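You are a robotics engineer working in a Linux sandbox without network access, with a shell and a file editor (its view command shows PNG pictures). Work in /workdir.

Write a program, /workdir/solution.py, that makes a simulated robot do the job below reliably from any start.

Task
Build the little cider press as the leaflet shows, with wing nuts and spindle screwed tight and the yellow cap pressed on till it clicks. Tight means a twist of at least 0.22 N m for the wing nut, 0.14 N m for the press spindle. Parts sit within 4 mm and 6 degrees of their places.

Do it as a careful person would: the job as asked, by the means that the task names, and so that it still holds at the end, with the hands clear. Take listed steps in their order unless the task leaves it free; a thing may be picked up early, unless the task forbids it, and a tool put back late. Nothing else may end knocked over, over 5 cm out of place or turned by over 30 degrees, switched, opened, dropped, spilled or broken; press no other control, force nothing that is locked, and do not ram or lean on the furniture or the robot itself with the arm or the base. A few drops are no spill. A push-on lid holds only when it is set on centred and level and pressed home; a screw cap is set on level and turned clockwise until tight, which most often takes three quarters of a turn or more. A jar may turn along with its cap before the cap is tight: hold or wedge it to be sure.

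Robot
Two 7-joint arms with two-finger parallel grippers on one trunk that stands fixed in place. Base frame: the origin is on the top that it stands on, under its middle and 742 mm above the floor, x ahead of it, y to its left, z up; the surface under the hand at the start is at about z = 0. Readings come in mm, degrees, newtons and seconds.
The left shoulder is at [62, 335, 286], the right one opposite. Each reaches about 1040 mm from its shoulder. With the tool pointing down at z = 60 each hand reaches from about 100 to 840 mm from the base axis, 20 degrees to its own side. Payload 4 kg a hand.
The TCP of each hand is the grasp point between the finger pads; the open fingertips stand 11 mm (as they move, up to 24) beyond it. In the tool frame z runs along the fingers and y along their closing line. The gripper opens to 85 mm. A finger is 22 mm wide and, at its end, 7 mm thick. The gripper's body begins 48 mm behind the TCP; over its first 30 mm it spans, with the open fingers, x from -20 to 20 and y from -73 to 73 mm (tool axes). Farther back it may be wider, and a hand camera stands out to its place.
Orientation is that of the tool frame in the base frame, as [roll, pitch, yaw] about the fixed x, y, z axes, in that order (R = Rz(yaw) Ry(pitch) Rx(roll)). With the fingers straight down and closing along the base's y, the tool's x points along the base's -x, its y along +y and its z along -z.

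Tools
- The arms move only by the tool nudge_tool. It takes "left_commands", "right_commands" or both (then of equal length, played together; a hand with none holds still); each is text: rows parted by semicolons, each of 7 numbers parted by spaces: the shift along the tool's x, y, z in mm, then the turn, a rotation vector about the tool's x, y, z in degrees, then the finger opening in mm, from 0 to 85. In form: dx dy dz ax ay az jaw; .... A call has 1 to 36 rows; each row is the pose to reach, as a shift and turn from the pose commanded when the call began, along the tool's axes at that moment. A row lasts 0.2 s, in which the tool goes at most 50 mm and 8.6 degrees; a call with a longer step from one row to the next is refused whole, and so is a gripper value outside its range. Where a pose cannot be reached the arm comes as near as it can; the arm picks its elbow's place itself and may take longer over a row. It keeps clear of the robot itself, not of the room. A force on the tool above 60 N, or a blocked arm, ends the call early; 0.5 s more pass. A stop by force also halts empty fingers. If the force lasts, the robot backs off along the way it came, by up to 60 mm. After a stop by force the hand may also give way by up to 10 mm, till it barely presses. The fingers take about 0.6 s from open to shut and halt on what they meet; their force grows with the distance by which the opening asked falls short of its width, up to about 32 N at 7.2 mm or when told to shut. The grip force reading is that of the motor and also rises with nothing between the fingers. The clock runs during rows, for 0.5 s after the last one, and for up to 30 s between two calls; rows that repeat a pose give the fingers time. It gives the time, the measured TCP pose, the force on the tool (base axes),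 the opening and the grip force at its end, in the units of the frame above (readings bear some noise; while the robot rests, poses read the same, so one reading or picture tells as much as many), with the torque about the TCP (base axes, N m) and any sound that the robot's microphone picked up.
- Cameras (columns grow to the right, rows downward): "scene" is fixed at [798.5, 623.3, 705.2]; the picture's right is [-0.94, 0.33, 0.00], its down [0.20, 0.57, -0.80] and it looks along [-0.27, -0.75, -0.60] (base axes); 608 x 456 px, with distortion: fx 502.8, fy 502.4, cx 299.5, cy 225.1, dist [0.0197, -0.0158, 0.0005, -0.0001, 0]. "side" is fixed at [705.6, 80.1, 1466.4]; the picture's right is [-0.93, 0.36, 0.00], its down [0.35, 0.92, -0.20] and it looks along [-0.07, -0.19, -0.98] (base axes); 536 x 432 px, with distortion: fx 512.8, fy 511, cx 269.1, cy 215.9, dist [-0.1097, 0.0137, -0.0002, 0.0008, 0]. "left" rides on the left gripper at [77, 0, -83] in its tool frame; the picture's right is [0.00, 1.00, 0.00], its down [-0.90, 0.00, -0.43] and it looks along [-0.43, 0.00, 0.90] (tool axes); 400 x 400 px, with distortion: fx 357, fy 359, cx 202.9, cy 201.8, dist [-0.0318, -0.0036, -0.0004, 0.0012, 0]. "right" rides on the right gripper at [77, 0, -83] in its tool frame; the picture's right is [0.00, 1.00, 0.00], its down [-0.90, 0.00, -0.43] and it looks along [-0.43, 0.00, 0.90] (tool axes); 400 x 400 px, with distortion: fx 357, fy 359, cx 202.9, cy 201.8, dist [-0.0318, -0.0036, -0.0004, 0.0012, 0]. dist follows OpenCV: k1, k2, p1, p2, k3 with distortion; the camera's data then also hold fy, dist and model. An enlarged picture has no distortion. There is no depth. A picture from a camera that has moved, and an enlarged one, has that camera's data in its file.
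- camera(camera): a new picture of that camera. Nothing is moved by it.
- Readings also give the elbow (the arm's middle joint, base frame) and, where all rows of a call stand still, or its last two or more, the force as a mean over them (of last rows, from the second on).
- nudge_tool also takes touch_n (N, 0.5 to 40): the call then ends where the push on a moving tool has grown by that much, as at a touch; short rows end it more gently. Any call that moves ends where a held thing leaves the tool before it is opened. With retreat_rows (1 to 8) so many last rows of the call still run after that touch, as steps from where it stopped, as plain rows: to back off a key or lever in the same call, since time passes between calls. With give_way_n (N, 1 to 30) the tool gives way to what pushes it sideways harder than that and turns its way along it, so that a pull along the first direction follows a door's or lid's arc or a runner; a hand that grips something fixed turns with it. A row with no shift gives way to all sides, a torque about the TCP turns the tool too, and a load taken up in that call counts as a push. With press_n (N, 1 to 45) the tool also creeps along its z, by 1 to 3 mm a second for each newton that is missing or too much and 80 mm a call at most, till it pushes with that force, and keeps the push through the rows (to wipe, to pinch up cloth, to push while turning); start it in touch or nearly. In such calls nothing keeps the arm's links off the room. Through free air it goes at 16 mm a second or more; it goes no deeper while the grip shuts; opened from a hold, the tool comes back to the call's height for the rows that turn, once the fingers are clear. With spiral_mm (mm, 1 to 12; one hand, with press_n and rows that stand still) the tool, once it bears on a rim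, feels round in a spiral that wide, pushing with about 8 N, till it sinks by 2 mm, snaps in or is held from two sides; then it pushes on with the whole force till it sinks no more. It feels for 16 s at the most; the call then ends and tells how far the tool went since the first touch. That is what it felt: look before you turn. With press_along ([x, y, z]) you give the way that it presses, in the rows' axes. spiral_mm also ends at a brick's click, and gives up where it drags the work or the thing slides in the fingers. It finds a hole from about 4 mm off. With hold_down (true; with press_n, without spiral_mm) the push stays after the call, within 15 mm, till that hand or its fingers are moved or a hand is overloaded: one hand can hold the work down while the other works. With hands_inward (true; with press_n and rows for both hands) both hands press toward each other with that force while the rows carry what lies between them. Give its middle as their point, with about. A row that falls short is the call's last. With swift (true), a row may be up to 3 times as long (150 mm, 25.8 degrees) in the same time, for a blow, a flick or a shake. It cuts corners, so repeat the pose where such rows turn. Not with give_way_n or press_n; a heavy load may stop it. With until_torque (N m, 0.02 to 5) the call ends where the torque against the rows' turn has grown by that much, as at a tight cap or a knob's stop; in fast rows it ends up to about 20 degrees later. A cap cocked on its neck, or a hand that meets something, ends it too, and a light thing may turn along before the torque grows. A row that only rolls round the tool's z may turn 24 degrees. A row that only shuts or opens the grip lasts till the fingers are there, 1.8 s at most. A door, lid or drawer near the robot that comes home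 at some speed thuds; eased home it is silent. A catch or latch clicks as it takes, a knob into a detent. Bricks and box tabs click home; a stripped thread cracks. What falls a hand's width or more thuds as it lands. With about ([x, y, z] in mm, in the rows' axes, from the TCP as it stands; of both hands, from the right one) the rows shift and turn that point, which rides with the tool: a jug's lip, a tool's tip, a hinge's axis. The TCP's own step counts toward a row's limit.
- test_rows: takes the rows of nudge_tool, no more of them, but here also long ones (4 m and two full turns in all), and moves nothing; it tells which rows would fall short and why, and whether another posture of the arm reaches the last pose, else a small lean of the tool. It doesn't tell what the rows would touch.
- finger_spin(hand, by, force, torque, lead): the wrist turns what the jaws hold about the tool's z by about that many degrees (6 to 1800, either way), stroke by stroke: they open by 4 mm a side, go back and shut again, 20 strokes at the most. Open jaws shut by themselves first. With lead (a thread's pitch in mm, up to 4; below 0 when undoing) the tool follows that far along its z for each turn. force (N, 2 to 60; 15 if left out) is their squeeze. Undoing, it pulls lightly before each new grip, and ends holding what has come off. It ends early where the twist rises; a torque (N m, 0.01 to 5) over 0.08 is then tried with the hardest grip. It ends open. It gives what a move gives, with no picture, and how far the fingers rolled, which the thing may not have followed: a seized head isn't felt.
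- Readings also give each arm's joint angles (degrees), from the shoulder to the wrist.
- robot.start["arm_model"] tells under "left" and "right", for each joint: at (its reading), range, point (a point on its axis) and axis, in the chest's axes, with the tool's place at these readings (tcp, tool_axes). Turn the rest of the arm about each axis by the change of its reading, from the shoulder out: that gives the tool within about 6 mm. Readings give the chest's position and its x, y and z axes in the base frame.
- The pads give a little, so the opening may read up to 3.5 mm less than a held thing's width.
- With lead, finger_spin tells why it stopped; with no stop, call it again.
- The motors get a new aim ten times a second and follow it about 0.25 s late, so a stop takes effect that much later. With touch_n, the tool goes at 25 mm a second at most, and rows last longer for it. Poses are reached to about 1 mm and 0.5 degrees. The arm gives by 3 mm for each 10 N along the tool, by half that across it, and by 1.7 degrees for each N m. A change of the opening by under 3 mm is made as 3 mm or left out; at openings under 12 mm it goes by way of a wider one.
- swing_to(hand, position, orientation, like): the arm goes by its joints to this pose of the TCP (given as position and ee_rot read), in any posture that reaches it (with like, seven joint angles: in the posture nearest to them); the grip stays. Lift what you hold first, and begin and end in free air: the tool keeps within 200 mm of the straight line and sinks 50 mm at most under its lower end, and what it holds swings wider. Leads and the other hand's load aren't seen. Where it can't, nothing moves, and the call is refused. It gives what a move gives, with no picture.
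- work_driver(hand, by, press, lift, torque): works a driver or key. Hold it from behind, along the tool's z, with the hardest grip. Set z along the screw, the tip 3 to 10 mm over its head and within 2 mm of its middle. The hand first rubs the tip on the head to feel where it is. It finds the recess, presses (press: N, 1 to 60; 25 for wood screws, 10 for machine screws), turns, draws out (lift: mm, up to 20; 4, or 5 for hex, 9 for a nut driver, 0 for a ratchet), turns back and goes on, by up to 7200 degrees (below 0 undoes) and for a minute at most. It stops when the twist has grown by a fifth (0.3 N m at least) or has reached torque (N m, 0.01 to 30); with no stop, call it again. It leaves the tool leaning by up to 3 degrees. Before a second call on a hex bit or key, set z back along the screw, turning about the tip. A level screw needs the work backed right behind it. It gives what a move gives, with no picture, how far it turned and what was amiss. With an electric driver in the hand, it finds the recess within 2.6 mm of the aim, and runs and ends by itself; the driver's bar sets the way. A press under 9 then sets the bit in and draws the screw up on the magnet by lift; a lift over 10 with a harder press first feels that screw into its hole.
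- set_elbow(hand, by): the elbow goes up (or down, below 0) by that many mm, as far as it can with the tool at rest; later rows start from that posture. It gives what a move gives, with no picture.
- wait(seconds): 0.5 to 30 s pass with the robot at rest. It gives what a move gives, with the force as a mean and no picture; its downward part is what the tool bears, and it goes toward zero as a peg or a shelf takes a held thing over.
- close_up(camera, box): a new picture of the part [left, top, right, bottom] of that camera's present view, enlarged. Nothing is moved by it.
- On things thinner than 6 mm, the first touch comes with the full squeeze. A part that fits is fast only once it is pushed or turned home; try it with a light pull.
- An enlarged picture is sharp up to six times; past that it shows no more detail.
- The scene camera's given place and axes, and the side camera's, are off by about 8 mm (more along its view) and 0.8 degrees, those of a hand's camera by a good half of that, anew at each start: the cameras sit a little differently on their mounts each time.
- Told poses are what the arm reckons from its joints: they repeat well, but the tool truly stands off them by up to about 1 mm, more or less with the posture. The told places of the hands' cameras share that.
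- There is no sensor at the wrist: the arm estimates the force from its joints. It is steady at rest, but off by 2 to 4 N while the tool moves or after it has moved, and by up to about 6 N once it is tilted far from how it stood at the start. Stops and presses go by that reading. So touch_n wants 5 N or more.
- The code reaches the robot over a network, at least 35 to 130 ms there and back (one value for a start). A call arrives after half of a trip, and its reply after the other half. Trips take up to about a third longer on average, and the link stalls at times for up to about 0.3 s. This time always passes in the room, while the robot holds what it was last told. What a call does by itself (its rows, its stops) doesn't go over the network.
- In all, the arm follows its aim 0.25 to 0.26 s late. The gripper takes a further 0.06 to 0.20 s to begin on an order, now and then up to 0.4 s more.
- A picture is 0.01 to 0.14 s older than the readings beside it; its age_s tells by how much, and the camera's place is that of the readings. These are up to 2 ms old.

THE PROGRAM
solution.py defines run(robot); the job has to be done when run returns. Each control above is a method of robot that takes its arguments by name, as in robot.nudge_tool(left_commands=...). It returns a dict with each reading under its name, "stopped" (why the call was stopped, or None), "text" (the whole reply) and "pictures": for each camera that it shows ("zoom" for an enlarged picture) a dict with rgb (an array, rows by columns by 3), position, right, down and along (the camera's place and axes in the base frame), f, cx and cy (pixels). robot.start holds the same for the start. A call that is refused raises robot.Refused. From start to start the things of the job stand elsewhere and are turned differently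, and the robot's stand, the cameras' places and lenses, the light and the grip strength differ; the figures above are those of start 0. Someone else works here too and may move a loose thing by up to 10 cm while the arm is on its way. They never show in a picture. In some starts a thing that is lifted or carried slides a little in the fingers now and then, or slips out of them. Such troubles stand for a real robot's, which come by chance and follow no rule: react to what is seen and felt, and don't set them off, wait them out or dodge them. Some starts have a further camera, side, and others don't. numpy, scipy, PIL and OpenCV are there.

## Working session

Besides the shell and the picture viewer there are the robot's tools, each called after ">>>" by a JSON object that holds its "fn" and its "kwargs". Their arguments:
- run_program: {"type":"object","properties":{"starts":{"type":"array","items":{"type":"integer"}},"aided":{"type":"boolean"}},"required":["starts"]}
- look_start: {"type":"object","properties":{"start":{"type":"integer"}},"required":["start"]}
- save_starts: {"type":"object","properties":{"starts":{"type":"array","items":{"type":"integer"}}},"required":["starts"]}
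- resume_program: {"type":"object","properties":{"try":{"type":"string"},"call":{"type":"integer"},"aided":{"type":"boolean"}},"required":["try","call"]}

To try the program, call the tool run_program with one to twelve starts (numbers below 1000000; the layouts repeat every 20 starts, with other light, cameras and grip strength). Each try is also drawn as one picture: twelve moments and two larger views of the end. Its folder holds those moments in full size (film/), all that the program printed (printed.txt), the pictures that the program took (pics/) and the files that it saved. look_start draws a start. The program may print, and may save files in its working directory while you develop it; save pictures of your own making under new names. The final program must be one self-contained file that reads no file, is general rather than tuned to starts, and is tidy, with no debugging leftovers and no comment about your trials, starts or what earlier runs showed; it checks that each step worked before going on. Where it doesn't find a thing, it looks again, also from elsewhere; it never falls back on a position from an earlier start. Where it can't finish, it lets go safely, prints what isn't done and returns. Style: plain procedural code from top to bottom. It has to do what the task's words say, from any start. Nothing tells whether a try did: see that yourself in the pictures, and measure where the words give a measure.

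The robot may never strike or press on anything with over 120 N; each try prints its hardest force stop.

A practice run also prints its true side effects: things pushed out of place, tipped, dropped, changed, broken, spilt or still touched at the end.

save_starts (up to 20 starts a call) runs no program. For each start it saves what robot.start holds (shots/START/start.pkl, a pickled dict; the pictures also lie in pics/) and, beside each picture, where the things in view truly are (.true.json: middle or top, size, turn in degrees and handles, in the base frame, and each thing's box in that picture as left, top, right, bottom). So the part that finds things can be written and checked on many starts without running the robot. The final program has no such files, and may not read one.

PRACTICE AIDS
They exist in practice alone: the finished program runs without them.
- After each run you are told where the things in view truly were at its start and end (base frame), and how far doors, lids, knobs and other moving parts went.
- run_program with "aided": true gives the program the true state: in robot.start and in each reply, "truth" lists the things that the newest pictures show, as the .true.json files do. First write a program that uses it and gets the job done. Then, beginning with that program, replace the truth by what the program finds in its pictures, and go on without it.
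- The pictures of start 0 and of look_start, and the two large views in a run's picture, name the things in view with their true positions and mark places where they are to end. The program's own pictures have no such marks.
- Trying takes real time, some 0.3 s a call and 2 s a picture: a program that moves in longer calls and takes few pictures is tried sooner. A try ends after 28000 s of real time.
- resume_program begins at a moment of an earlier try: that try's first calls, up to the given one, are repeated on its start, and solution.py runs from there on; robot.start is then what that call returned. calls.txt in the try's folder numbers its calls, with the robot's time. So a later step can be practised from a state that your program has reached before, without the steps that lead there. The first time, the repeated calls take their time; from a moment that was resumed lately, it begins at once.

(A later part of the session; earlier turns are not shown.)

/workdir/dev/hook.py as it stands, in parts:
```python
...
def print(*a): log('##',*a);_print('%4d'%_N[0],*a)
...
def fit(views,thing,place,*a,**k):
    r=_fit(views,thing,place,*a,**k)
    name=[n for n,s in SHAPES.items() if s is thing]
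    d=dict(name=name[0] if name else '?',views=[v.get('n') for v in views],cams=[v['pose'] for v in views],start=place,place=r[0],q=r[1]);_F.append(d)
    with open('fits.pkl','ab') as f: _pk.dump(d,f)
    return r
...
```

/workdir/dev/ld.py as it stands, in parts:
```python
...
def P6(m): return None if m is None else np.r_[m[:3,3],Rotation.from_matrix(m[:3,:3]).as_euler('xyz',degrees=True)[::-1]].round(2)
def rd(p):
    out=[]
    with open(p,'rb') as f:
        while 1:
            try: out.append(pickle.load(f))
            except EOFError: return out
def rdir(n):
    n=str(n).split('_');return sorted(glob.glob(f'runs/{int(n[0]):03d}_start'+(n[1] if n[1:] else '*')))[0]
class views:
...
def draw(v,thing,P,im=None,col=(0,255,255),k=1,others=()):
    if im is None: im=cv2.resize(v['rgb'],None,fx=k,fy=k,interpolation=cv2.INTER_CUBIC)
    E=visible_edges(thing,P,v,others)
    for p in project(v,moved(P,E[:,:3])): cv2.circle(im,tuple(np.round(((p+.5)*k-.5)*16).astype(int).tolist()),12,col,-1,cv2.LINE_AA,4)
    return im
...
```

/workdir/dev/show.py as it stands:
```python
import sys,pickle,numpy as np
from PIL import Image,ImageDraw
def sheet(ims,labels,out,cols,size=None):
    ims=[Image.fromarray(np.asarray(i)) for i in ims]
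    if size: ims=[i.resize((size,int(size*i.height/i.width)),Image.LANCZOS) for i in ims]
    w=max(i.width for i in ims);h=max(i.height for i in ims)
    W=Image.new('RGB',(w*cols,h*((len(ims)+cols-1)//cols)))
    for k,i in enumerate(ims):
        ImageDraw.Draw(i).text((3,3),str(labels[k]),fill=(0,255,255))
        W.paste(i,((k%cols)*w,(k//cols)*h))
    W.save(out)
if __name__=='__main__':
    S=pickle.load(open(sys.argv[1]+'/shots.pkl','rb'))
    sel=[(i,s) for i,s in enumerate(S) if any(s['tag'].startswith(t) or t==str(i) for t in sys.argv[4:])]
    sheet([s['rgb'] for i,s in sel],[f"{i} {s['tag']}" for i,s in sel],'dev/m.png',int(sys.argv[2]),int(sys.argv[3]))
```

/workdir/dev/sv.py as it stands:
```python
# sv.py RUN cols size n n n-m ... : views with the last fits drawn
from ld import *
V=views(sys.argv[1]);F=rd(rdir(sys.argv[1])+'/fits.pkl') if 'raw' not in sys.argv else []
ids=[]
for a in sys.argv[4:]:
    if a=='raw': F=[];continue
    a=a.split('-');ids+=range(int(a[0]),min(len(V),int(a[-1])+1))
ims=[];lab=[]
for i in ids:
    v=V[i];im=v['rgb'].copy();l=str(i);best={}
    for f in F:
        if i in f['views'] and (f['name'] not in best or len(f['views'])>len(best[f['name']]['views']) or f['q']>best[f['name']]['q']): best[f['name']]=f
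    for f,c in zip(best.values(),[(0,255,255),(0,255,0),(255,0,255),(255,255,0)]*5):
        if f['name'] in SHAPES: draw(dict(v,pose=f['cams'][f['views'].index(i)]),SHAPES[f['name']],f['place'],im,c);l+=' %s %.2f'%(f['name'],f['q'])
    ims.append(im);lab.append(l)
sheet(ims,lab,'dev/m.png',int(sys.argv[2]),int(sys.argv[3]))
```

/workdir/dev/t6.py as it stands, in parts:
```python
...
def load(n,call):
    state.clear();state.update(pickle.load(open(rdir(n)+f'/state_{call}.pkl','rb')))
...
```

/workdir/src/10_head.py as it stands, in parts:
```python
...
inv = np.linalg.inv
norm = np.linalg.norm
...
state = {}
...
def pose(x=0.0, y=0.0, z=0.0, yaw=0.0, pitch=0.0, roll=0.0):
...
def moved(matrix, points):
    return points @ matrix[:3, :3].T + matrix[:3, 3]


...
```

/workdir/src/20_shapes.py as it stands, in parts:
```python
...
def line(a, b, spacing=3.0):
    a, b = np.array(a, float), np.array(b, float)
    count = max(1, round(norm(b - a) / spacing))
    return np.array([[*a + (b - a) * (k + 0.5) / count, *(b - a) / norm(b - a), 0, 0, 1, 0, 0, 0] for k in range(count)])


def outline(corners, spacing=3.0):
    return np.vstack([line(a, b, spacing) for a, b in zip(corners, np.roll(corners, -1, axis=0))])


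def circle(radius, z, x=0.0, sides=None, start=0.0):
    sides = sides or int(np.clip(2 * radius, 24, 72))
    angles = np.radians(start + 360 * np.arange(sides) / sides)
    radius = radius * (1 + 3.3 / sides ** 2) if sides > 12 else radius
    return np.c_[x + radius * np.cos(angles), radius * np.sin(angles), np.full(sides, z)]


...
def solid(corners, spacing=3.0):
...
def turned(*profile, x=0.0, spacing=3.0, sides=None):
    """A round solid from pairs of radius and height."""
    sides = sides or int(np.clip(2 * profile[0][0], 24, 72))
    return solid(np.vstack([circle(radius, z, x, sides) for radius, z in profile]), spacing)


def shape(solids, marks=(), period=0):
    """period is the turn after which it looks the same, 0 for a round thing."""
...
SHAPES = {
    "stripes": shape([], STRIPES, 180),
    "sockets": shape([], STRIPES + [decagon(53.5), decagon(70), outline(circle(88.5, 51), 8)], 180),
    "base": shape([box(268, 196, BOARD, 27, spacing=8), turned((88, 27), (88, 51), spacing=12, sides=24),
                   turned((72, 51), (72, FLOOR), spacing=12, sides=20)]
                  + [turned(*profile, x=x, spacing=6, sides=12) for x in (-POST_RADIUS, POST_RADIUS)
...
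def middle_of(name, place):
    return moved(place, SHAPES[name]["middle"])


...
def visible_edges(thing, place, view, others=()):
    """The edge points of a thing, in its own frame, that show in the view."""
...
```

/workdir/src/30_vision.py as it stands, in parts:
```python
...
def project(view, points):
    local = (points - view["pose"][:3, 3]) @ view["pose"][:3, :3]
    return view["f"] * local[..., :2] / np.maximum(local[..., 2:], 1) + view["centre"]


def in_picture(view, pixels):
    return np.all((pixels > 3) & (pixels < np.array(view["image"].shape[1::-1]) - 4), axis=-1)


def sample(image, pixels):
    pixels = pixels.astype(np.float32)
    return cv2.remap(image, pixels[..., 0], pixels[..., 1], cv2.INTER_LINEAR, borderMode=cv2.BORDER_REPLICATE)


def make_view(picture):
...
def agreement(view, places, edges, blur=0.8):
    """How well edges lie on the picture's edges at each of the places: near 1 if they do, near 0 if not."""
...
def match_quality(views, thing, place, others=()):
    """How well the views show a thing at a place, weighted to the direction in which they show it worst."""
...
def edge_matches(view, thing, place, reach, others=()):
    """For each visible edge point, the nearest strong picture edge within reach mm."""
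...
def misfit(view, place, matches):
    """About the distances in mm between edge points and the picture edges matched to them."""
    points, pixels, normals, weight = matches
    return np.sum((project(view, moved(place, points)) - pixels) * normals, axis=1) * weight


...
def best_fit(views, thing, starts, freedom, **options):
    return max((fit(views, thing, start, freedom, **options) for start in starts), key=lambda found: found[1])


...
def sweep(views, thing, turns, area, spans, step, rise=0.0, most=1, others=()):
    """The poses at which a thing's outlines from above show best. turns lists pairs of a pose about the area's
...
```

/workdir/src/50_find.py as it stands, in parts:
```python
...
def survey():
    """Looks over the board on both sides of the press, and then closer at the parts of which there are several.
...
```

View /workdir/dev/m.png

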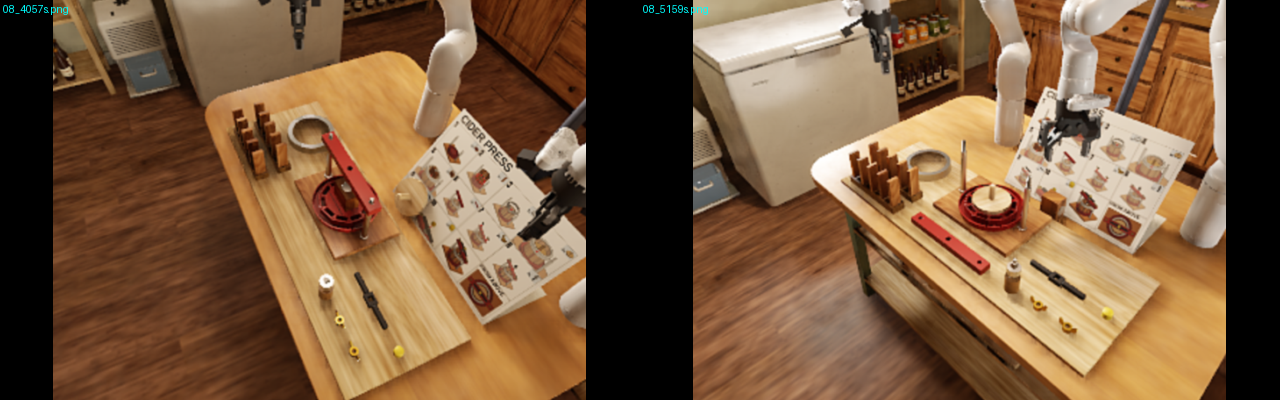

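```bash
cd /workdir && cat > dev/t12.py <<'E'
from ld import *
V=views('22_1');st=pickle.load(open(rdir('22_1')+'/state_116.pkl','rb'));state.update(st)
press=state['left']['press'];print([P6(inv(press)@p) for p in state['found']['nut']])
T=press@pose(-275,150,12);ims=[];lab=[]
for i in (19,25,26,27,409,413,414,415):
    v=V[i];c=project(v,middle_of('nut',T));r=int(v['f']*35/norm(v['pose'][:3,3]-T[:3,3]));k=320/(2*r)
    if not in_picture(v,c): continue
    im=draw(v,SHAPES['nut'],T,k=k);x,y=np.maximum(0,(c-r)*k).astype(int);ims.append(im[y:y+320,x:x+320]);lab.append('%d %.2f'%(i,match_quality([v],SHAPES['nut'],T)))
sheet(ims,lab,'dev/m.png',4,320)
for ids in((25,26,27),(413,414,415),(409,410,411,412)):
    print(ids,[round(fit([V[i] for i in ids],SHAPES['nut'],T@pose(yaw=y),(3,3,.1,.1,.1,3),(2,1.2))[1],2) for y in range(0,180,15)])
E
timeout 300 python3 dev/t12.py
```

```text
[array([-275.04,  149.76,   12.  , -148.8 ,    0.  ,    0.  ]), array([-350.21,  149.7 ,   12.  , -144.92,    0.  ,    0.  ])]
(25, 26, 27) [np.float64(0.62), np.float64(0.38), np.float64(0.3), np.float64(0.21), np.float64(0.19), np.float64(0.15), np.float64(0.11), np.float64(0.14), np.float64(0.16), np.float64(0.21), np.float64(0.31), np.float64(0.44)]
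(413, 414, 415) [np.float64(0.62), np.float64(0.32), np.float64(0.19), np.float64(0.18), np.float64(0.18), np.float64(0.18), np.float64(0.18), np.float64(0.18), np.float64(0.18), np.float64(0.21), np.float64(0.21), np.float64(0.28)]
(409, 410, 411, 412) [np.float64(0.51), np.float64(0.37), np.float64(0.27), np.float64(0.18), np.float64(0.16), np.float64(0.14), np.float64(0.12), np.float64(0.13), np.float64(0.16), np.float64(0.17), np.float64(0.24), np.float64(0.37)]
```

View /workdir/dev/m.png

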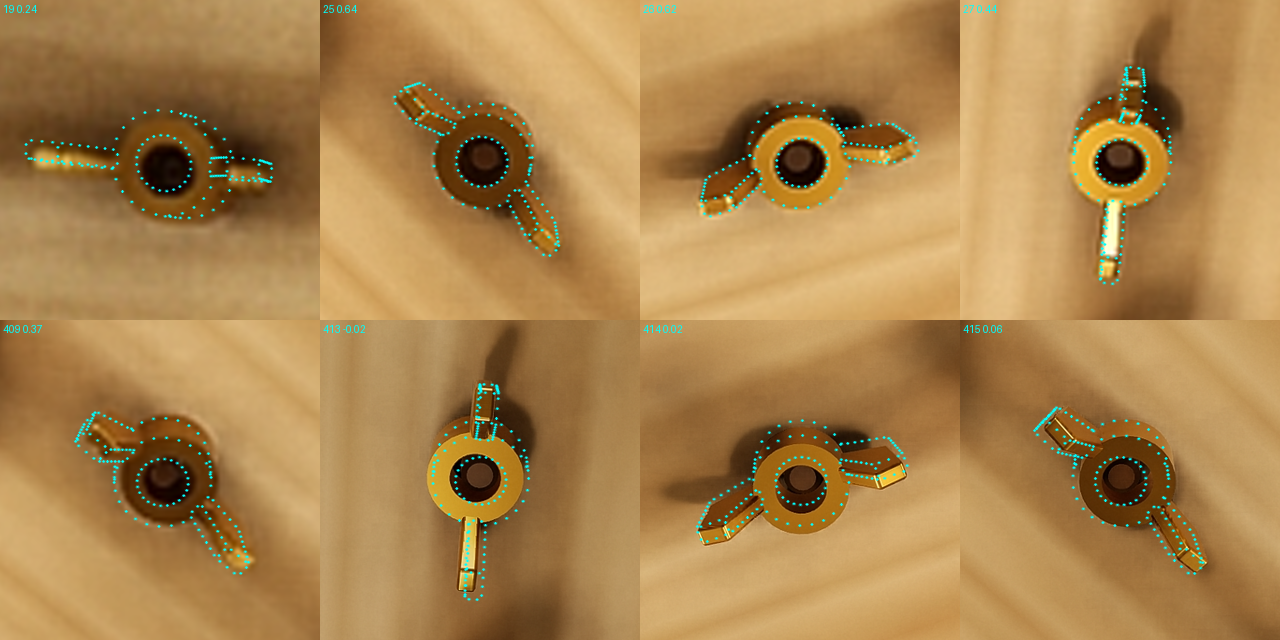

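```bash
cd /workdir && ls shots | tr '\n' ' '; ls shots/0 shots/0/pics; python3 - <<'E'
import json,glob
for s in (0,2,3):
    for f in sorted(glob.glob(f'shots/{s}/pics/*true.json')):
        d=json.load(open(f));L=d if isinstance(d,list) else d.get('things',d)
        print(f,set(x.get('name') for x in L) if isinstance(L,list) else list(L)[:5])
E
for s in $(seq 0 19); do ls shots/$s/pics/*side.png 2>/dev/null; done | tr '\n' ' '
```

```text
0 1 10 11 12 13 14 15 16 17 18 19 2 3 4 5 6 7 8 9 shots/0:
pics
start.pkl

shots/0/pics:
000_left.json
000_left.png
000_left.true.json
000_right.json
000_right.png
000_right.true.json
000_scene.json
000_scene.png
000_scene.true.json
000_side.json
000_side.png
000_side.true.json
shots/0/pics/000_left.true.json {'pressing block', 'wing nut', 'pressing plate', 'steel hoop', 'cross beam', 'oak stave', 'press handle'}
shots/0/pics/000_right.true.json {'pressing block', 'wing nut', 'pressing plate', 'steel hoop', 'cross beam', 'oak stave', 'press handle'}
shots/0/pics/000_scene.true.json {'pressing block', 'wing nut', 'pressing plate', 'steel hoop', 'cross beam', 'oak stave', 'press handle'}
shots/0/pics/000_side.true.json {'pressing block', 'wing nut', 'pressing plate', 'steel hoop', 'cross beam', 'oak stave', 'press handle'}
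shots/2/pics/000_left.true.json {'pressing block', 'wing nut', 'pressing plate', 'steel hoop', 'cross beam', 'oak stave', 'press handle'}
shots/2/pics/000_right.true.json {'pressing block', 'wing nut', 'pressing plate', 'steel hoop', 'cross beam', 'oak stave', 'press handle'}
shots/2/pics/000_scene.true.json {'pressing block', 'wing nut', 'pressing plate', 'steel hoop', 'cross beam', 'oak stave', 'press handle'}
shots/2/pics/000_side.true.json {'pressing block', 'wing nut', 'pressing plate', 'steel hoop', 'cross beam', 'oak stave', 'press handle'}
shots/3/pics/000_left.true.json {'pressing block', 'wing nut', 'pressing plate', 'steel hoop', 'cross beam', 'oak stave', 'press handle'}
shots/3/pics/000_right.true.json {'pressing block', 'wing nut', 'pressing plate', 'steel hoop', 'cross beam', 'oak stave', 'press handle'}
shots/3/pics/000_scene.true.json {'pressing block', 'wing nut', 'pressing plate', 'steel hoop', 'cross beam', 'oak stave', 'press handle'}
shots/3/pics/000_side.true.json {'pressing block', 'wing nut', 'pressing plate', 'steel hoop', 'cross beam', 'oak stave', 'press handle'}
shots/0/pics/000_side.png shots/1/pics/000_side.png shots/2/pics/000_side.png shots/3/pics/000_side.png shots/4/pics/000_side.png shots/5/pics/000_side.png shots/6/pics/000_side.png shots/7/pics/000_side.png shots/8/pics/000_side.png shots/9/pics/000_side.png shots/10/pics/000_side.png shots/11/pics/000_side.png shots/12/pics/000_side.png shots/13/pics/000_side.png shots/14/pics/000_side.png shots/15/pics/000_side.png shots/16/pics/000_side.png shots/17/pics/000_side.png shots/18/pics/000_side.png shots/19/pics/000_side.png 
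```

```bash
cd /workdir && cat > dev/t13.py <<'E'
from ld import *
import json
from PIL import Image
def cam(s,n):
    d=json.load(open(f'shots/{s}/pics/000_{n}.json'));rgb=np.array(Image.open(f'shots/{s}/pics/000_{n}.png').convert('RGB'))
    p=pickle.load(open(f'shots/{s}/start.pkl','rb'))['pictures'][n]
    K=np.array([[p['f'],0,p['cx']],[0,p.get('fy',p['f']),p['cy']],[0,0,1]])
    return make_view(dict(p,rgb=cv2.undistort(p['rgb'],K,np.array(p['dist'],float))))
def press_of(s):
    return pose(405,-95,0,-90) if s in(2,14) else pose(431,71,0,-135) if s in(3,4,5,6,8,11,13,16,17) else pose(455,-145,0,-90)
if __name__=='__main__':
    ims=[];lab=[]
    for s in (0,1,7,2,14,3,4,5):
        v=cam(s,'side');P=press_of(s)
        g=np.dstack(np.broadcast_arrays(np.arange(-500,300,2.)[None],np.arange(100,-700,-2.)[:,None],0.))
        im=sample(v['rgb'],project(v,moved(P,g))).copy()
        for x in range(0,400,50): cv2.line(im,(x,0),(x,399),(0,255,255) if x==250 else (0,120,120),1);cv2.line(im,(0,x),(399,x),(0,255,255) if x==50 else (0,120,120),1)
        ims.append(im);lab.append(str(s))
    sheet(ims,lab,'dev/m.png',4,400)
E
timeout 300 python3 dev/t13.py
```

```text
(no output)
```

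View /workdir/dev/m.png

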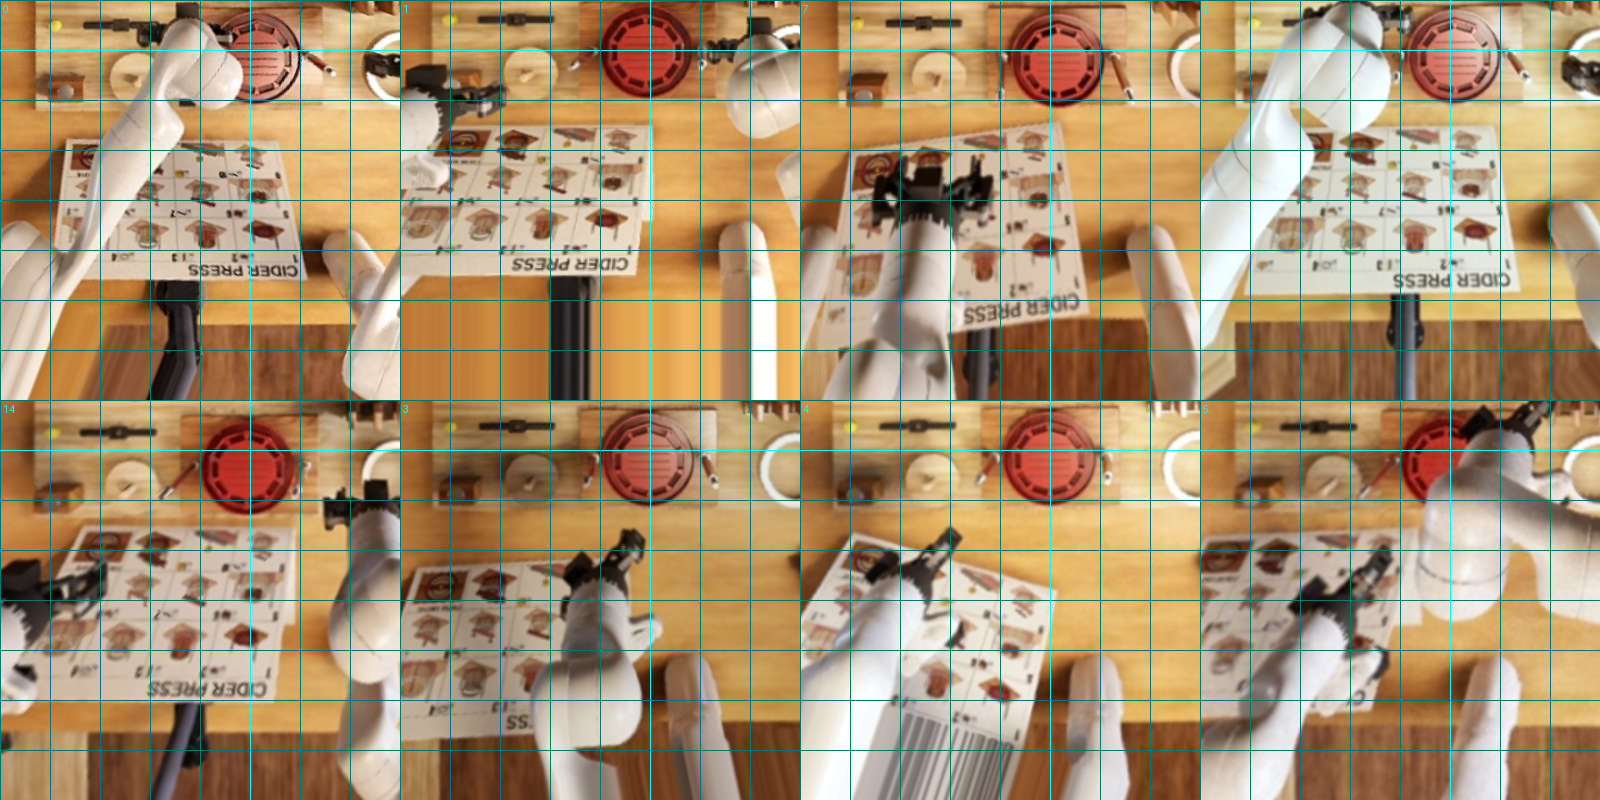

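```bash
cd /workdir && awk '($1>=444 && $1<=447)||($1>=486 && $1<=495)||($1>=545 && $1<=555)' runs/022_start4/log.txt | cut -c1-220; grep -h "locate.*plate" runs/0{19,20,22}_*/log.txt | cut -c1-120; grep -h -B2 "did not get to \[\(489\|534\)" runs/022_start0/log.txt | cut -c1-260; grep -h -B1 "did not get to" runs/022_start[25]/log.txt | grep send | cut -c1-260 | sort -k7,9 -u | head -6
```

```text
 444  891.6 locate left beam [-0.6 -0.8 -1.3 -0.5  0.1  0. ] v[119, 120] q0.88 0.87 0.88 
 444  891.6 ## MOUNTED beam
 444  891.6 ===== nut real 1566
 444  891.6 plan nut 12 goals left w20/44 grip [  0.    0.   26.7 180.    0.  180. ] tool [731.9 159.5  38.7 -88.7   0.  180. ] joints [46.9, 22.1, 27.1, 72.7, -17.8, 93.6, 129.3] 
 447  897.2 inspect left nut None d None v[121] q0.28 0.25 0.14 
 447  897.2 ## Trying again: the nut is not where it was seen.
 447  897.2 ===== nut real 1572
 486  996.7 pin_down nut ([-350, 151, 25, 8], array([783.6, 213.1,  14.1,  49.2,   2.3,   7.4])) v[132, 133, 134] best 0.56 raw 0.56 cpu 7
 486  996.7 search nut [-275.  150.   23.] missing 0 cpu 205
 486  996.7 plan nut 12 goals left w43/60 grip [  0.    7.   34.1 -90.  -24.  180. ] tool [782.6 215.9  48.9 -40.1 -16.6 177.5] joints [15.5, 57.5, 34.6, 50.9, -45.5, 70.4, 65.2] 
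 489 1006.2 inspect left nut [783.5 213.4  14.1  49.3   2.3   7.4] d [ 0.1  0.2 -0.   0.   0.   0.1] v[135] q0.52 0.49 0.03 
 493 1010.5 inspect left nut None d None v[136] q0.43 0.43 0.08 
 495 1013.4 ## Trying again: the nut was not gripped.
 495 1013.4 ===== nut real 2104
 545 1107.0 pin_down nut ([-223, 106, 23, 0], array([664.4, 154. ,  12. ,   7.5,   0. ,   0. ])) v[149, 150, 151] best 0.73 raw 0.73 cpu 7
 545 1107.0 search nut [-199.   84.  146.] missing 0 cpu 11
 545 1107.0 plan nut 12 goals left w43/60 grip [  0.    0.   31.1 -90.    0.  180. ] tool [664.4 154.   43.1 -82.5   0.  180. ] joints [41.6, 68.7, 79.6, 52.8, -60.6, 94.5, -87.5] 
 549 1123.0 inspect left nut [664.1 154.4  12.    7.5   0.   -0. ] d [-0.2  0.5 -0.  -0.   0.  -0. ] v[152] q0.77 0.78 0.13 
 553 1126.8 inspect left nut None d None v[153] q0.08 0.02 0.00 
 555 1129.0 ## Trying again: the nut was not gripped.
 555 1129.0 ===== nut real 2271
 298  474.9 locate right plate [-0.1  -0.8   1.7  -0.06  0.11 -0.  ] v[60] q0.81 0.81 0.81
 367  587.5 locate right plate [-0.21  0.3   2.75  0.15 -0.01 -0.  ] v[78] q0.77 0.77 0.77
 360  556.0 locate left plate [0.84 0.42 2.28 0.1  0.23 0.  ] v[77] q0.91 0.91 0.91
 388  614.4 locate left plate [ 0.36  0.49  2.08 -0.01  0.09  0.  ] v[85] q0.91 0.91 0.91
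 300  452.5 locate right plate [ 0.06  0.11  2.51 -0.18  0.18  0.  ] v[60] q0.86 0.86 0.83
 174  330.9 locate left plate [ 0.6 -0.4  2.  -0.2 -0.2  0. ] v[45, 46] q0.91 0.91 0.91 
 173  319.8 locate left plate [-1.1  0.4  1.8 -0.1  0.2 -0. ] v[45, 46] q0.87 0.87 0.88 
 173  330.2 locate left plate [-0.3  0.4  2.9 -0.4  0.2 -0. ] v[45, 46] q0.83 0.83 0.84 
 182  343.6 locate left plate [-0.2  0.3  2.6 -0.2  0.1  0. ] v[47, 48, 49] q0.81 0.81 0.81 
1803 4376.2   send travel<pin_down left 8 [ 481.7   69.1  173.2   80.8   -6.  -179.8] e [  8.3  -8.4 -28.8   0.2   0.    0.2] F [ 0.7 -2.1  2. ] T [0.26 0.16 0.25] w 85.1   [175.4, -65.9, 89.1, 86.8, 67.5, 98.0, -163.5]
1804 4377.0   send travel<pin_down left 1 [485.4  67.5 165.   81.3  -5.9 179.6] e [  6.5  -4.5 -20.8  -0.4  -0.1  -0.3] F [-1.7 -1.6  0.6] T [ 0.36 -0.21  0.13] w 85.1   [175.5, -65.1, 91.7, 87.1, 67.0, 95.2, -163.3]
1804 4377.0 ## Trying again: the left hand did not get to [489.  63. 144.].
--
1944 4745.9   send travel<pin_down left 19 [546.4  48.3 161.2  13.   -6.  179.5] e [-10.   13.3  -7.3  -7.8  -0.3  70.1] F [ 0.5 -1.7  1. ] T [ 0.28 -0.13  0.08] w 85.1   [175.2, -67.6, 91.3, 81.6, 73.6, 91.5, -89.7]
1945 4746.7   send travel<pin_down left 9 [546.7  51.1 161.4  17.4  -6.  179.4] e [-7.2 13.3 -7.2 -7.4 -0.3 65.7] F [ 0.  -2.3  0.9] T [ 0.44 -0.37  0.06] w 85.1   [175.3, -69.7, 88.1, 81.6, 76.3, 94.7, -94.9]
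1945 4746.7 ## Trying again: the left hand did not get to [534.  60. 155.].
 886 2614.8   send travel<search left 1 [ 138.7 -273.5  266.5  168.6   -5.8  180. ] e [-0.5 11.5 -9.   0.4 -0.2 -3.4] F [ 2.8 -1.1  0.7] T [0.16 0.27 0.15] w 85.2   [83.4, 46.4, 10.4, 44.1, -12.7, 92.5, 115.1]
1607 4924.5   send travel<search left 1 [ 139.9 -270.2  267.9  169.5   -6.1  180. ] e [ -0.7  15.  -10.4   0.5   0.1  -4.3] F [ 3.9 -0.6  3.4] T [-0.01  0.36  0.18] w 85.2   [82.3, 45.8, 8.0, 44.8, -11.3, 92.1, 113.8]
3063 9583.0   send travel<search left 1 [ 139.9 -271.4  268.3  168.9   -5.8  180. ] e [ -1.   13.9 -10.8   0.4  -0.2  -3.7] F [4.6 1.3 0. ] T [-0.22  0.76  0.2 ] w 85.2   [76.2, 46.5, -9.6, 44.0, 1.5, 91.6, 108.2]
2088 6468.9   send travel<search left 1 [ 142.7 -262.9  273.2  171.3   -5.5 -179.9] e [ -1.   22.8 -15.8   0.7  -0.5  -6.1] F [3.8 0.2 2.9] T [-0.14  0.46  0.24] w 85.2   [81.2, 44.1, 5.2, 47.1, -8.8, 90.9, 111.3]
2336 7264.2   send travel<search left 3 [ 150.8 -243.1  305.8  176.9   -5.6  179.9] e [ -0.3  44.  -48.5   1.1  -0.4 -11.7] F [4.3 2.  1. ] T [-0.39  0.66  0.2 ] w 85.2   [89.6, 41.6, 29.3, 48.9, -24.1, 95.6, 114.8]
1350 4097.4   send travel<search left 3 [ 164.  -208.6  327.4 -173.7   -5.3 -180. ] e [ -2.   80.7 -70.4   2.1  -0.7 -21. ] F [ 0.7 -0.6  2.5] T [ 0.04 -0.07  0.22] w 85.2   [68.2, 35.5, -17.0, 54.7, 4.5, 91.1, 91.6]
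```

```bash
cd /workdir && cat > dev/t14.py <<'E'
from t13 import *
def leaf(w,h,lean,z0=0):
    s,c=np.sin(np.radians(lean)),np.cos(np.radians(lean))
    return shape([solid([[x,y,z] for x in(-w/2,w/2) for y,z in((0,z0),(-h*s,z0+h*c),(-h*s-1,z0+h*c),(-1,z0))],8)])
ims=[];lab=[]
for s in (0,1,7,2,14,3,4,5):
    P=press_of(s);VV=[cam(s,'scene'),cam(s,'side')]
    for v in VV:
        v['slant']=4
        r=sweep([v],SHAPES['sockets'],[(np.eye(4),[-2,0,2])],P,(30,30),1.5)[0];r=fit([v],SHAPES['sockets'],r,(5,5,3,.1,.1,1),(4,3))[0]
        v['pose']=pose(*(P-r)[:3,3])@v['pose']
    best=[]
    for lean in(18,22,26,30):
        th=leaf(420,297,lean)
        st=sweep(VV,th,[(np.eye(4),np.arange(-30,31,1.))],P@pose(-200,-220),(150,100),3,most=3)
        best.append(best_fit(VV,th,st,(8,8,3,3,.1,2),reaches=(12,8,5))+(lean,th))
    R,q,lean,th=max(best,key=lambda b:b[1]);print(s,lean,P6(inv(P)@R),round(q,2),[round(b[1],2) for b in best])
    ims.append(draw(VV[0],th,R));lab.append(str(s))
sheet(ims,lab,'dev/m.png',4,450)
E
timeout 500 python3 dev/t14.py
```

```text
0 30 [-159.5  -177.57    1.18    1.49   -0.92   -0.25] 0.59 [np.float64(0.31), np.float64(0.22), np.float64(0.43), np.float64(0.59)]
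1 26 [-200.41 -168.13    4.04    0.45   -0.93    0.27] 0.67 [np.float64(0.42), np.float64(0.44), np.float64(0.67), np.float64(0.55)]
7 26 [-197.29 -187.59    6.29    7.18    0.06   -0.57] 0.61 [np.float64(0.59), np.float64(0.22), np.float64(0.61), np.float64(0.52)]
2 30 [-125.28 -151.1     3.04   -0.5     0.49   -0.22] 0.6 [np.float64(0.44), np.float64(0.56), np.float64(0.55), np.float64(0.6)]
14 30 [-110.32 -142.37    2.35   -1.23    0.77   -0.33] 0.47 [np.float64(0.38), np.float64(0.12), np.float64(0.29), np.float64(0.47)]
3 26 [-208.43 -307.52    9.69    0.07   -0.09    0.73] 0.31 [np.float64(0.26), np.float64(0.17), np.float64(0.31), np.float64(0.18)]
4 30 [-193.84 -230.54   -2.89  -17.65    0.55   -2.06] 0.68 [np.float64(0.14), np.float64(0.21), np.float64(0.67), np.float64(0.68)]
5 30 [-251.83 -171.07   -2.28    6.05   -1.74    1.28] 0.39 [np.float64(0.2), np.float64(0.27), np.float64(0.36), np.float64(0.39)]
```

View /workdir/dev/m.png

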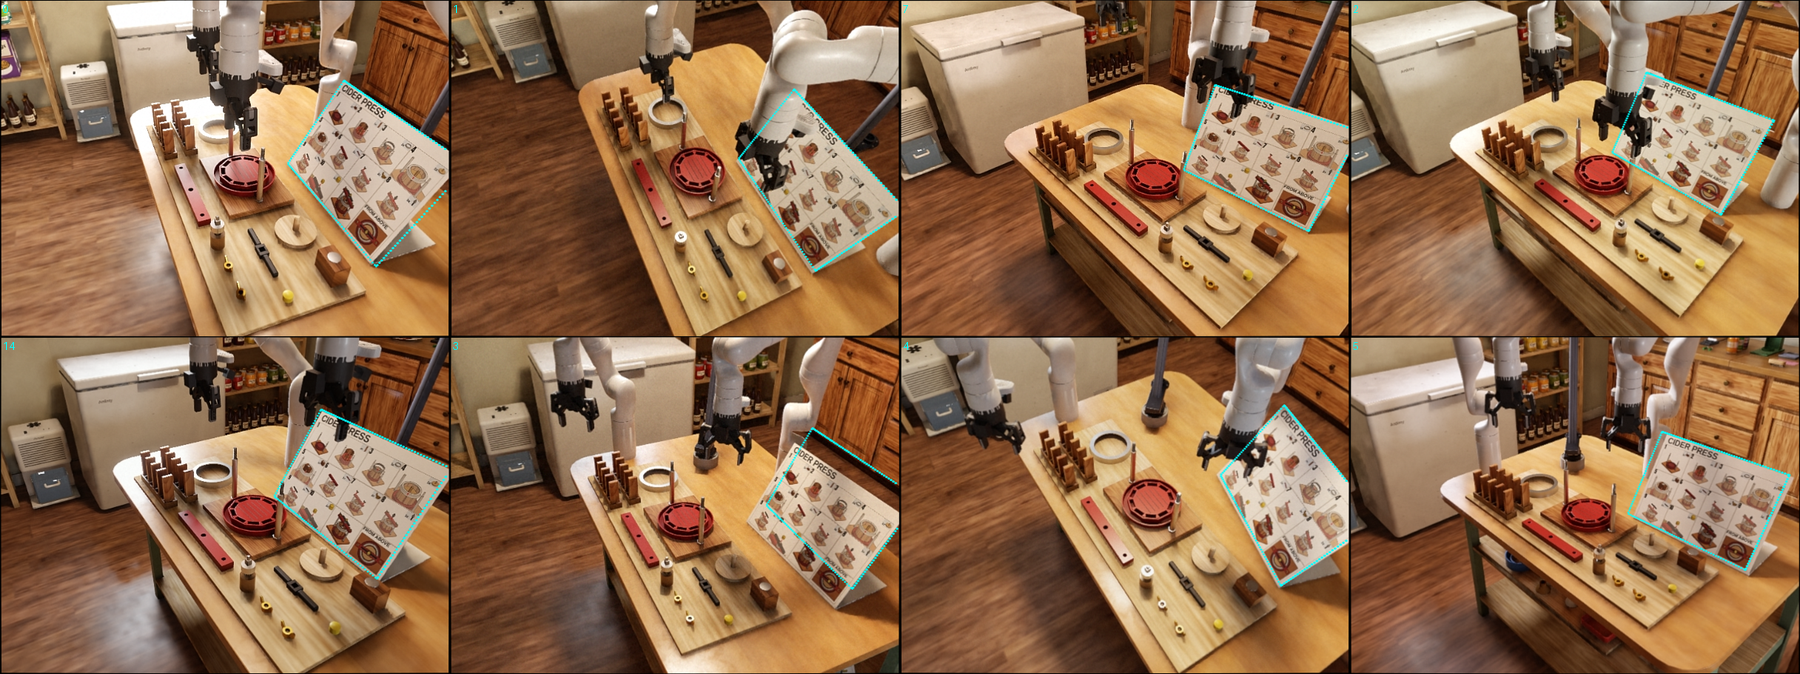

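```bash
cd /workdir && cat > dev/t15.py <<'E'
from ld import *
def leaf(w,h,lean,z0=0):
    s,c=np.sin(np.radians(lean)),np.cos(np.radians(lean))
    return shape([],[outline(np.array([[w/2,0,z0],[-w/2,0,z0],[-w/2,-h*s,z0+h*c],[w/2,-h*s,z0+h*c]]),8)])
ims=[];lab=[]
for run,stn,guess in(('22_0',115,(-160,-178,1.5)),('22_1',116,(-200,-168,.5)),('22_2',127,(-125,-151,-.5))):
    V=views(run);st=pickle.load(open(rdir(run)+'/state_%d.pkl'%stn,'rb'));P=st['left']['press'];G=P@pose(guess[0],guess[1],0,guess[2]);th=leaf(420,297,28)
    c=[]
    for i in range(17,min(len(V),340)):
        v=V[i]
        if v['by'].startswith(('search','survey')): c.append((len(visible_edges(th,G,v)),i))
    ids=[i for _,i in sorted(c)[::-1][:10]];VV=[V[i] for i in ids]
    R,q=fit(VV,th,G,(8,8,.1,.1,.1,2),(12,8,5,3));par=np.array([420,297,28,0.])
    for reach in(6,4,2.5):
        M=[edge_matches(v,leaf(*par),R,reach) for v in VV];p0=par.copy()
        def err(x):
            out=[]
            for v,(pts,px,n,w) in zip(VV,M):
                u=pts[:,0]/p0[0];t=-pts[:,1]/np.sin(np.radians(p0[2]))/p0[1]
                q=np.c_[u*x[0],-t*x[1]*np.sin(np.radians(x[2])),x[3]+t*x[1]*np.cos(np.radians(x[2]))]
                out.append(misfit(v,R@pose(x[4],x[5],0,x[6]),(q,px,n,w)))
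            return np.concatenate(out)
        x=least_squares(err,np.r_[par,0,0,0],loss='soft_l1').x;par=x[:4];R=R@pose(x[4],x[5],0,x[6])
    print(run,ids,par,P6(inv(P)@R),match_quality(VV,leaf(*par),R))
    for v in VV[:4]: ims.append(draw(v,leaf(*par),R));lab.append(str(v['n']))
sheet(ims,lab,'dev/m.png',6,260)
E
timeout 500 python3 dev/t15.py
```

```text
22_0 [283, 154, 286, 151, 307, 310, 291, 293, 284, 153] [422.94 278.16  29.19   3.31] [-162.83 -174.07    1.8     0.91   -0.06    1.35] 0.583825039730199
22_1 [146, 97, 94, 149, 98, 99, 96, 189, 64, 62] [418.14 293.87  28.57   3.03] [-200.66 -162.63    1.18    0.39   -0.32    0.76] 0.39776410892422226
22_2 [280, 81, 223, 147, 281, 222, 146, 82, 294, 164] [406.65 294.59  28.52  -1.18] [-122.84 -151.3     0.33   -0.74   -0.27    0.33] 0.5858283874151444
```

View /workdir/dev/m.png

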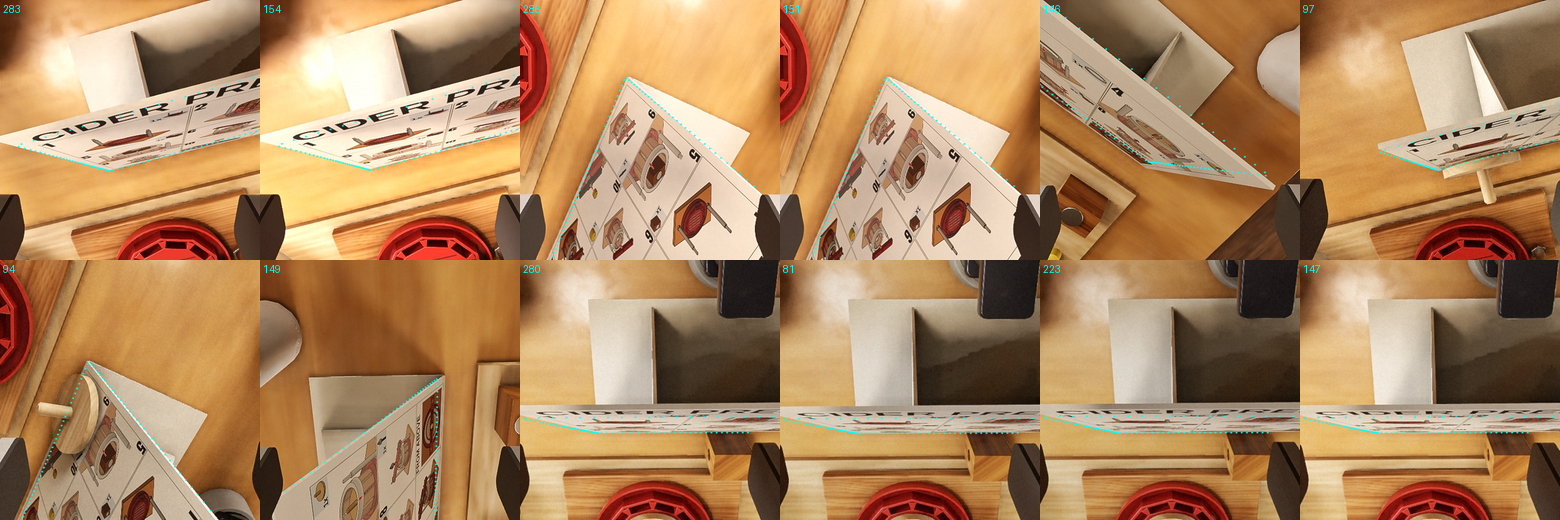

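```bash
cd /workdir
grep -h "EXC" runs/0{19,20,21,22}_*/log.txt | cut -c1-200; timeout 200 python3 dev/sv.py 22_4 4 300 152 153 135 136 199 200 201 121
```

```text
 113  181.8   send travel<insert right 21 [ 577.5 -386.3  191.1  -90.5    0.1 -179.7] e [-74.9 276.9  61.    0.3   0.3 131.8] F [0.6 2.3 1.9] T [-0.38 -0.01  0.15] w 0.0 EXC  
 353  700.2   send travel<insert right 14 [ 438.   110.6  221.9   80.7  -40.  -179.7] e [ 19.8  -0.  -24.2   0.2   0.    0.2] F [0.  0.2 1.4] T [-0.09  0.16  0.21] w 0.0 EXC  
1375 3075.9   send lift<fetch right 1 [ 613.3 -145.8   63.4  -89.9    0.2 -179.9] e [-0.2  0.1 -0.2  0.1 -0.2  0. ] F [ 2.7  0.5 -0.3] T [-0.1   0.42  0.1 ] w 0.0 EXC  
```

View /workdir/dev/m.png

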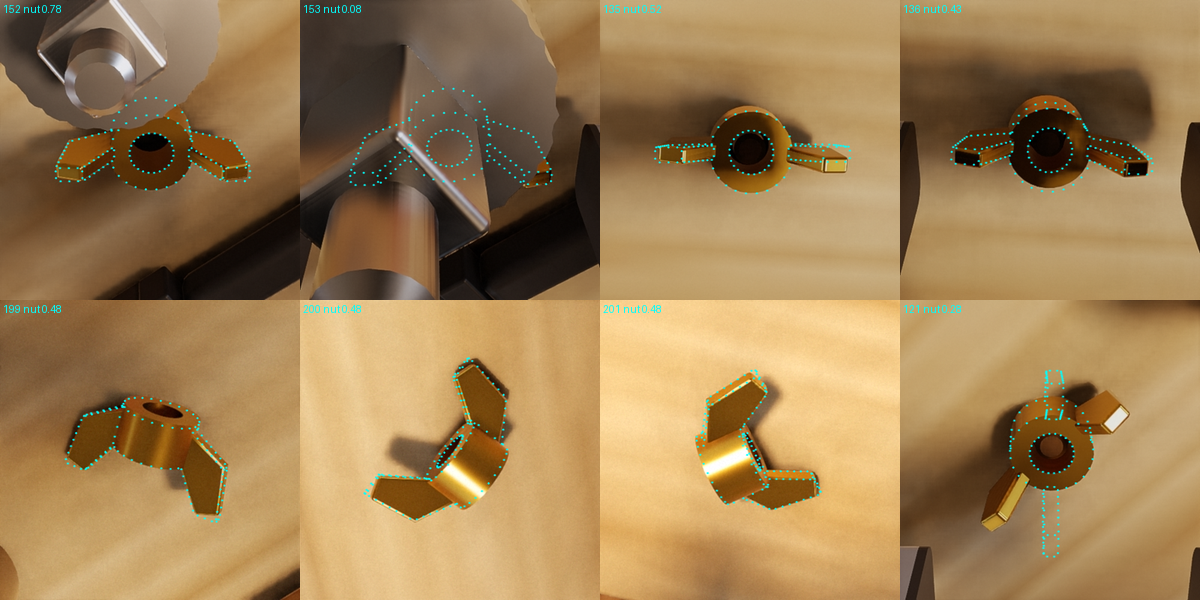

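```bash
cd /workdir && cat > dev/t16.py <<'E'
from ld import *
from scipy.optimize import minimize
F=rd(rdir('22_4')+'/fits.pkl');V=views('22_4');cases=[]
for ids in([199,200,201],[140,141,142],[149,150,151]):
    f=max((f for f in F if f['views']==ids and f['name']=='nut'),key=lambda f:f['q']);cases.append(([V[i] for i in ids],f['place']))
def nut(p):
    r,h,hole,t,z0,x1,z1,x2,z2,x3,z3,z4=p
    w=lambda s:solid([[s*x,y,z] for x,z in((9,z0),(x1,z1),(x2,z2),(x3,z3),(9,z4)) for y in(-t,t)],2)
    return shape([turned((r,0),(r,h)),w(1),w(-1)],[outline(circle(hole,h))],180)
p=np.array([10,11,5.3,1.7,1,20,8,22,22,16,22,11.])
def score(p,refit=False):
    th=nut(p);out=[]
    for k,(vs,P) in enumerate(cases):
        if refit: P=fit(vs,th,P,(1,1,1,2,2,2),(1.2,.8,.5))[0];cases[k]=(vs,P)
        out.append(np.mean([agreement(v,P[None],visible_edges(th,P,v),2.0).mean() for v in vs]))
    return np.array(out)
for it in range(4):
    b=score(p,True).mean()
    for i in range(len(p)):
        for d in(-2,2,-1,1,-.5,.5,-.25,.25) if i>3 else (-.3,.3,-.15,.15):
            q=p.copy();q[i]+=d;s=score(q).mean()
            if s>b+.001: b,p=s,q
    print(p,score(p),[round(fit(vs,nut(p),P,(3,3,3,5,5,5),(3,2,1.2))[1],2) for vs,P in cases],P6(cases[0][1]))
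sheet([draw(v,nut(p),P) for vs,P in cases[:2] for v in vs],['']*6,'dev/m.png',3,400)
E
timeout 500 python3 dev/t16.py
```

```text
[10.   11.3   5.3   1.7   2.   20.    7.5  22.   20.   16.   22.   10.75] [0.53 0.58 0.58] [np.float64(0.6), np.float64(0.81), np.float64(0.77)] [629.39  42.56  21.59 174.33 -21.    91.25]
[10.   11.3   5.3   1.7   2.   19.5   7.5  21.75 20.   16.   22.   10.75] [0.55 0.59 0.59] [np.float64(0.65), np.float64(0.8), np.float64(0.79)] [629.3   42.45  21.5  174.55 -21.17  90.68]
[10.   11.45  5.3   1.7   2.   19.5   7.5  21.75 20.   16.   22.   11.  ] [0.56 0.6  0.59] [np.float64(0.66), np.float64(0.8), np.float64(0.79)] [629.35  42.39  21.42 174.54 -20.7   90.73]
[10.   11.45  5.3   1.7   2.5  19.5   7.5  21.75 20.   16.   22.   11.  ] [0.57 0.6  0.59] [np.float64(0.68), np.float64(0.8), np.float64(0.79)] [629.33  42.29  21.35 174.56 -20.45  90.53]
```

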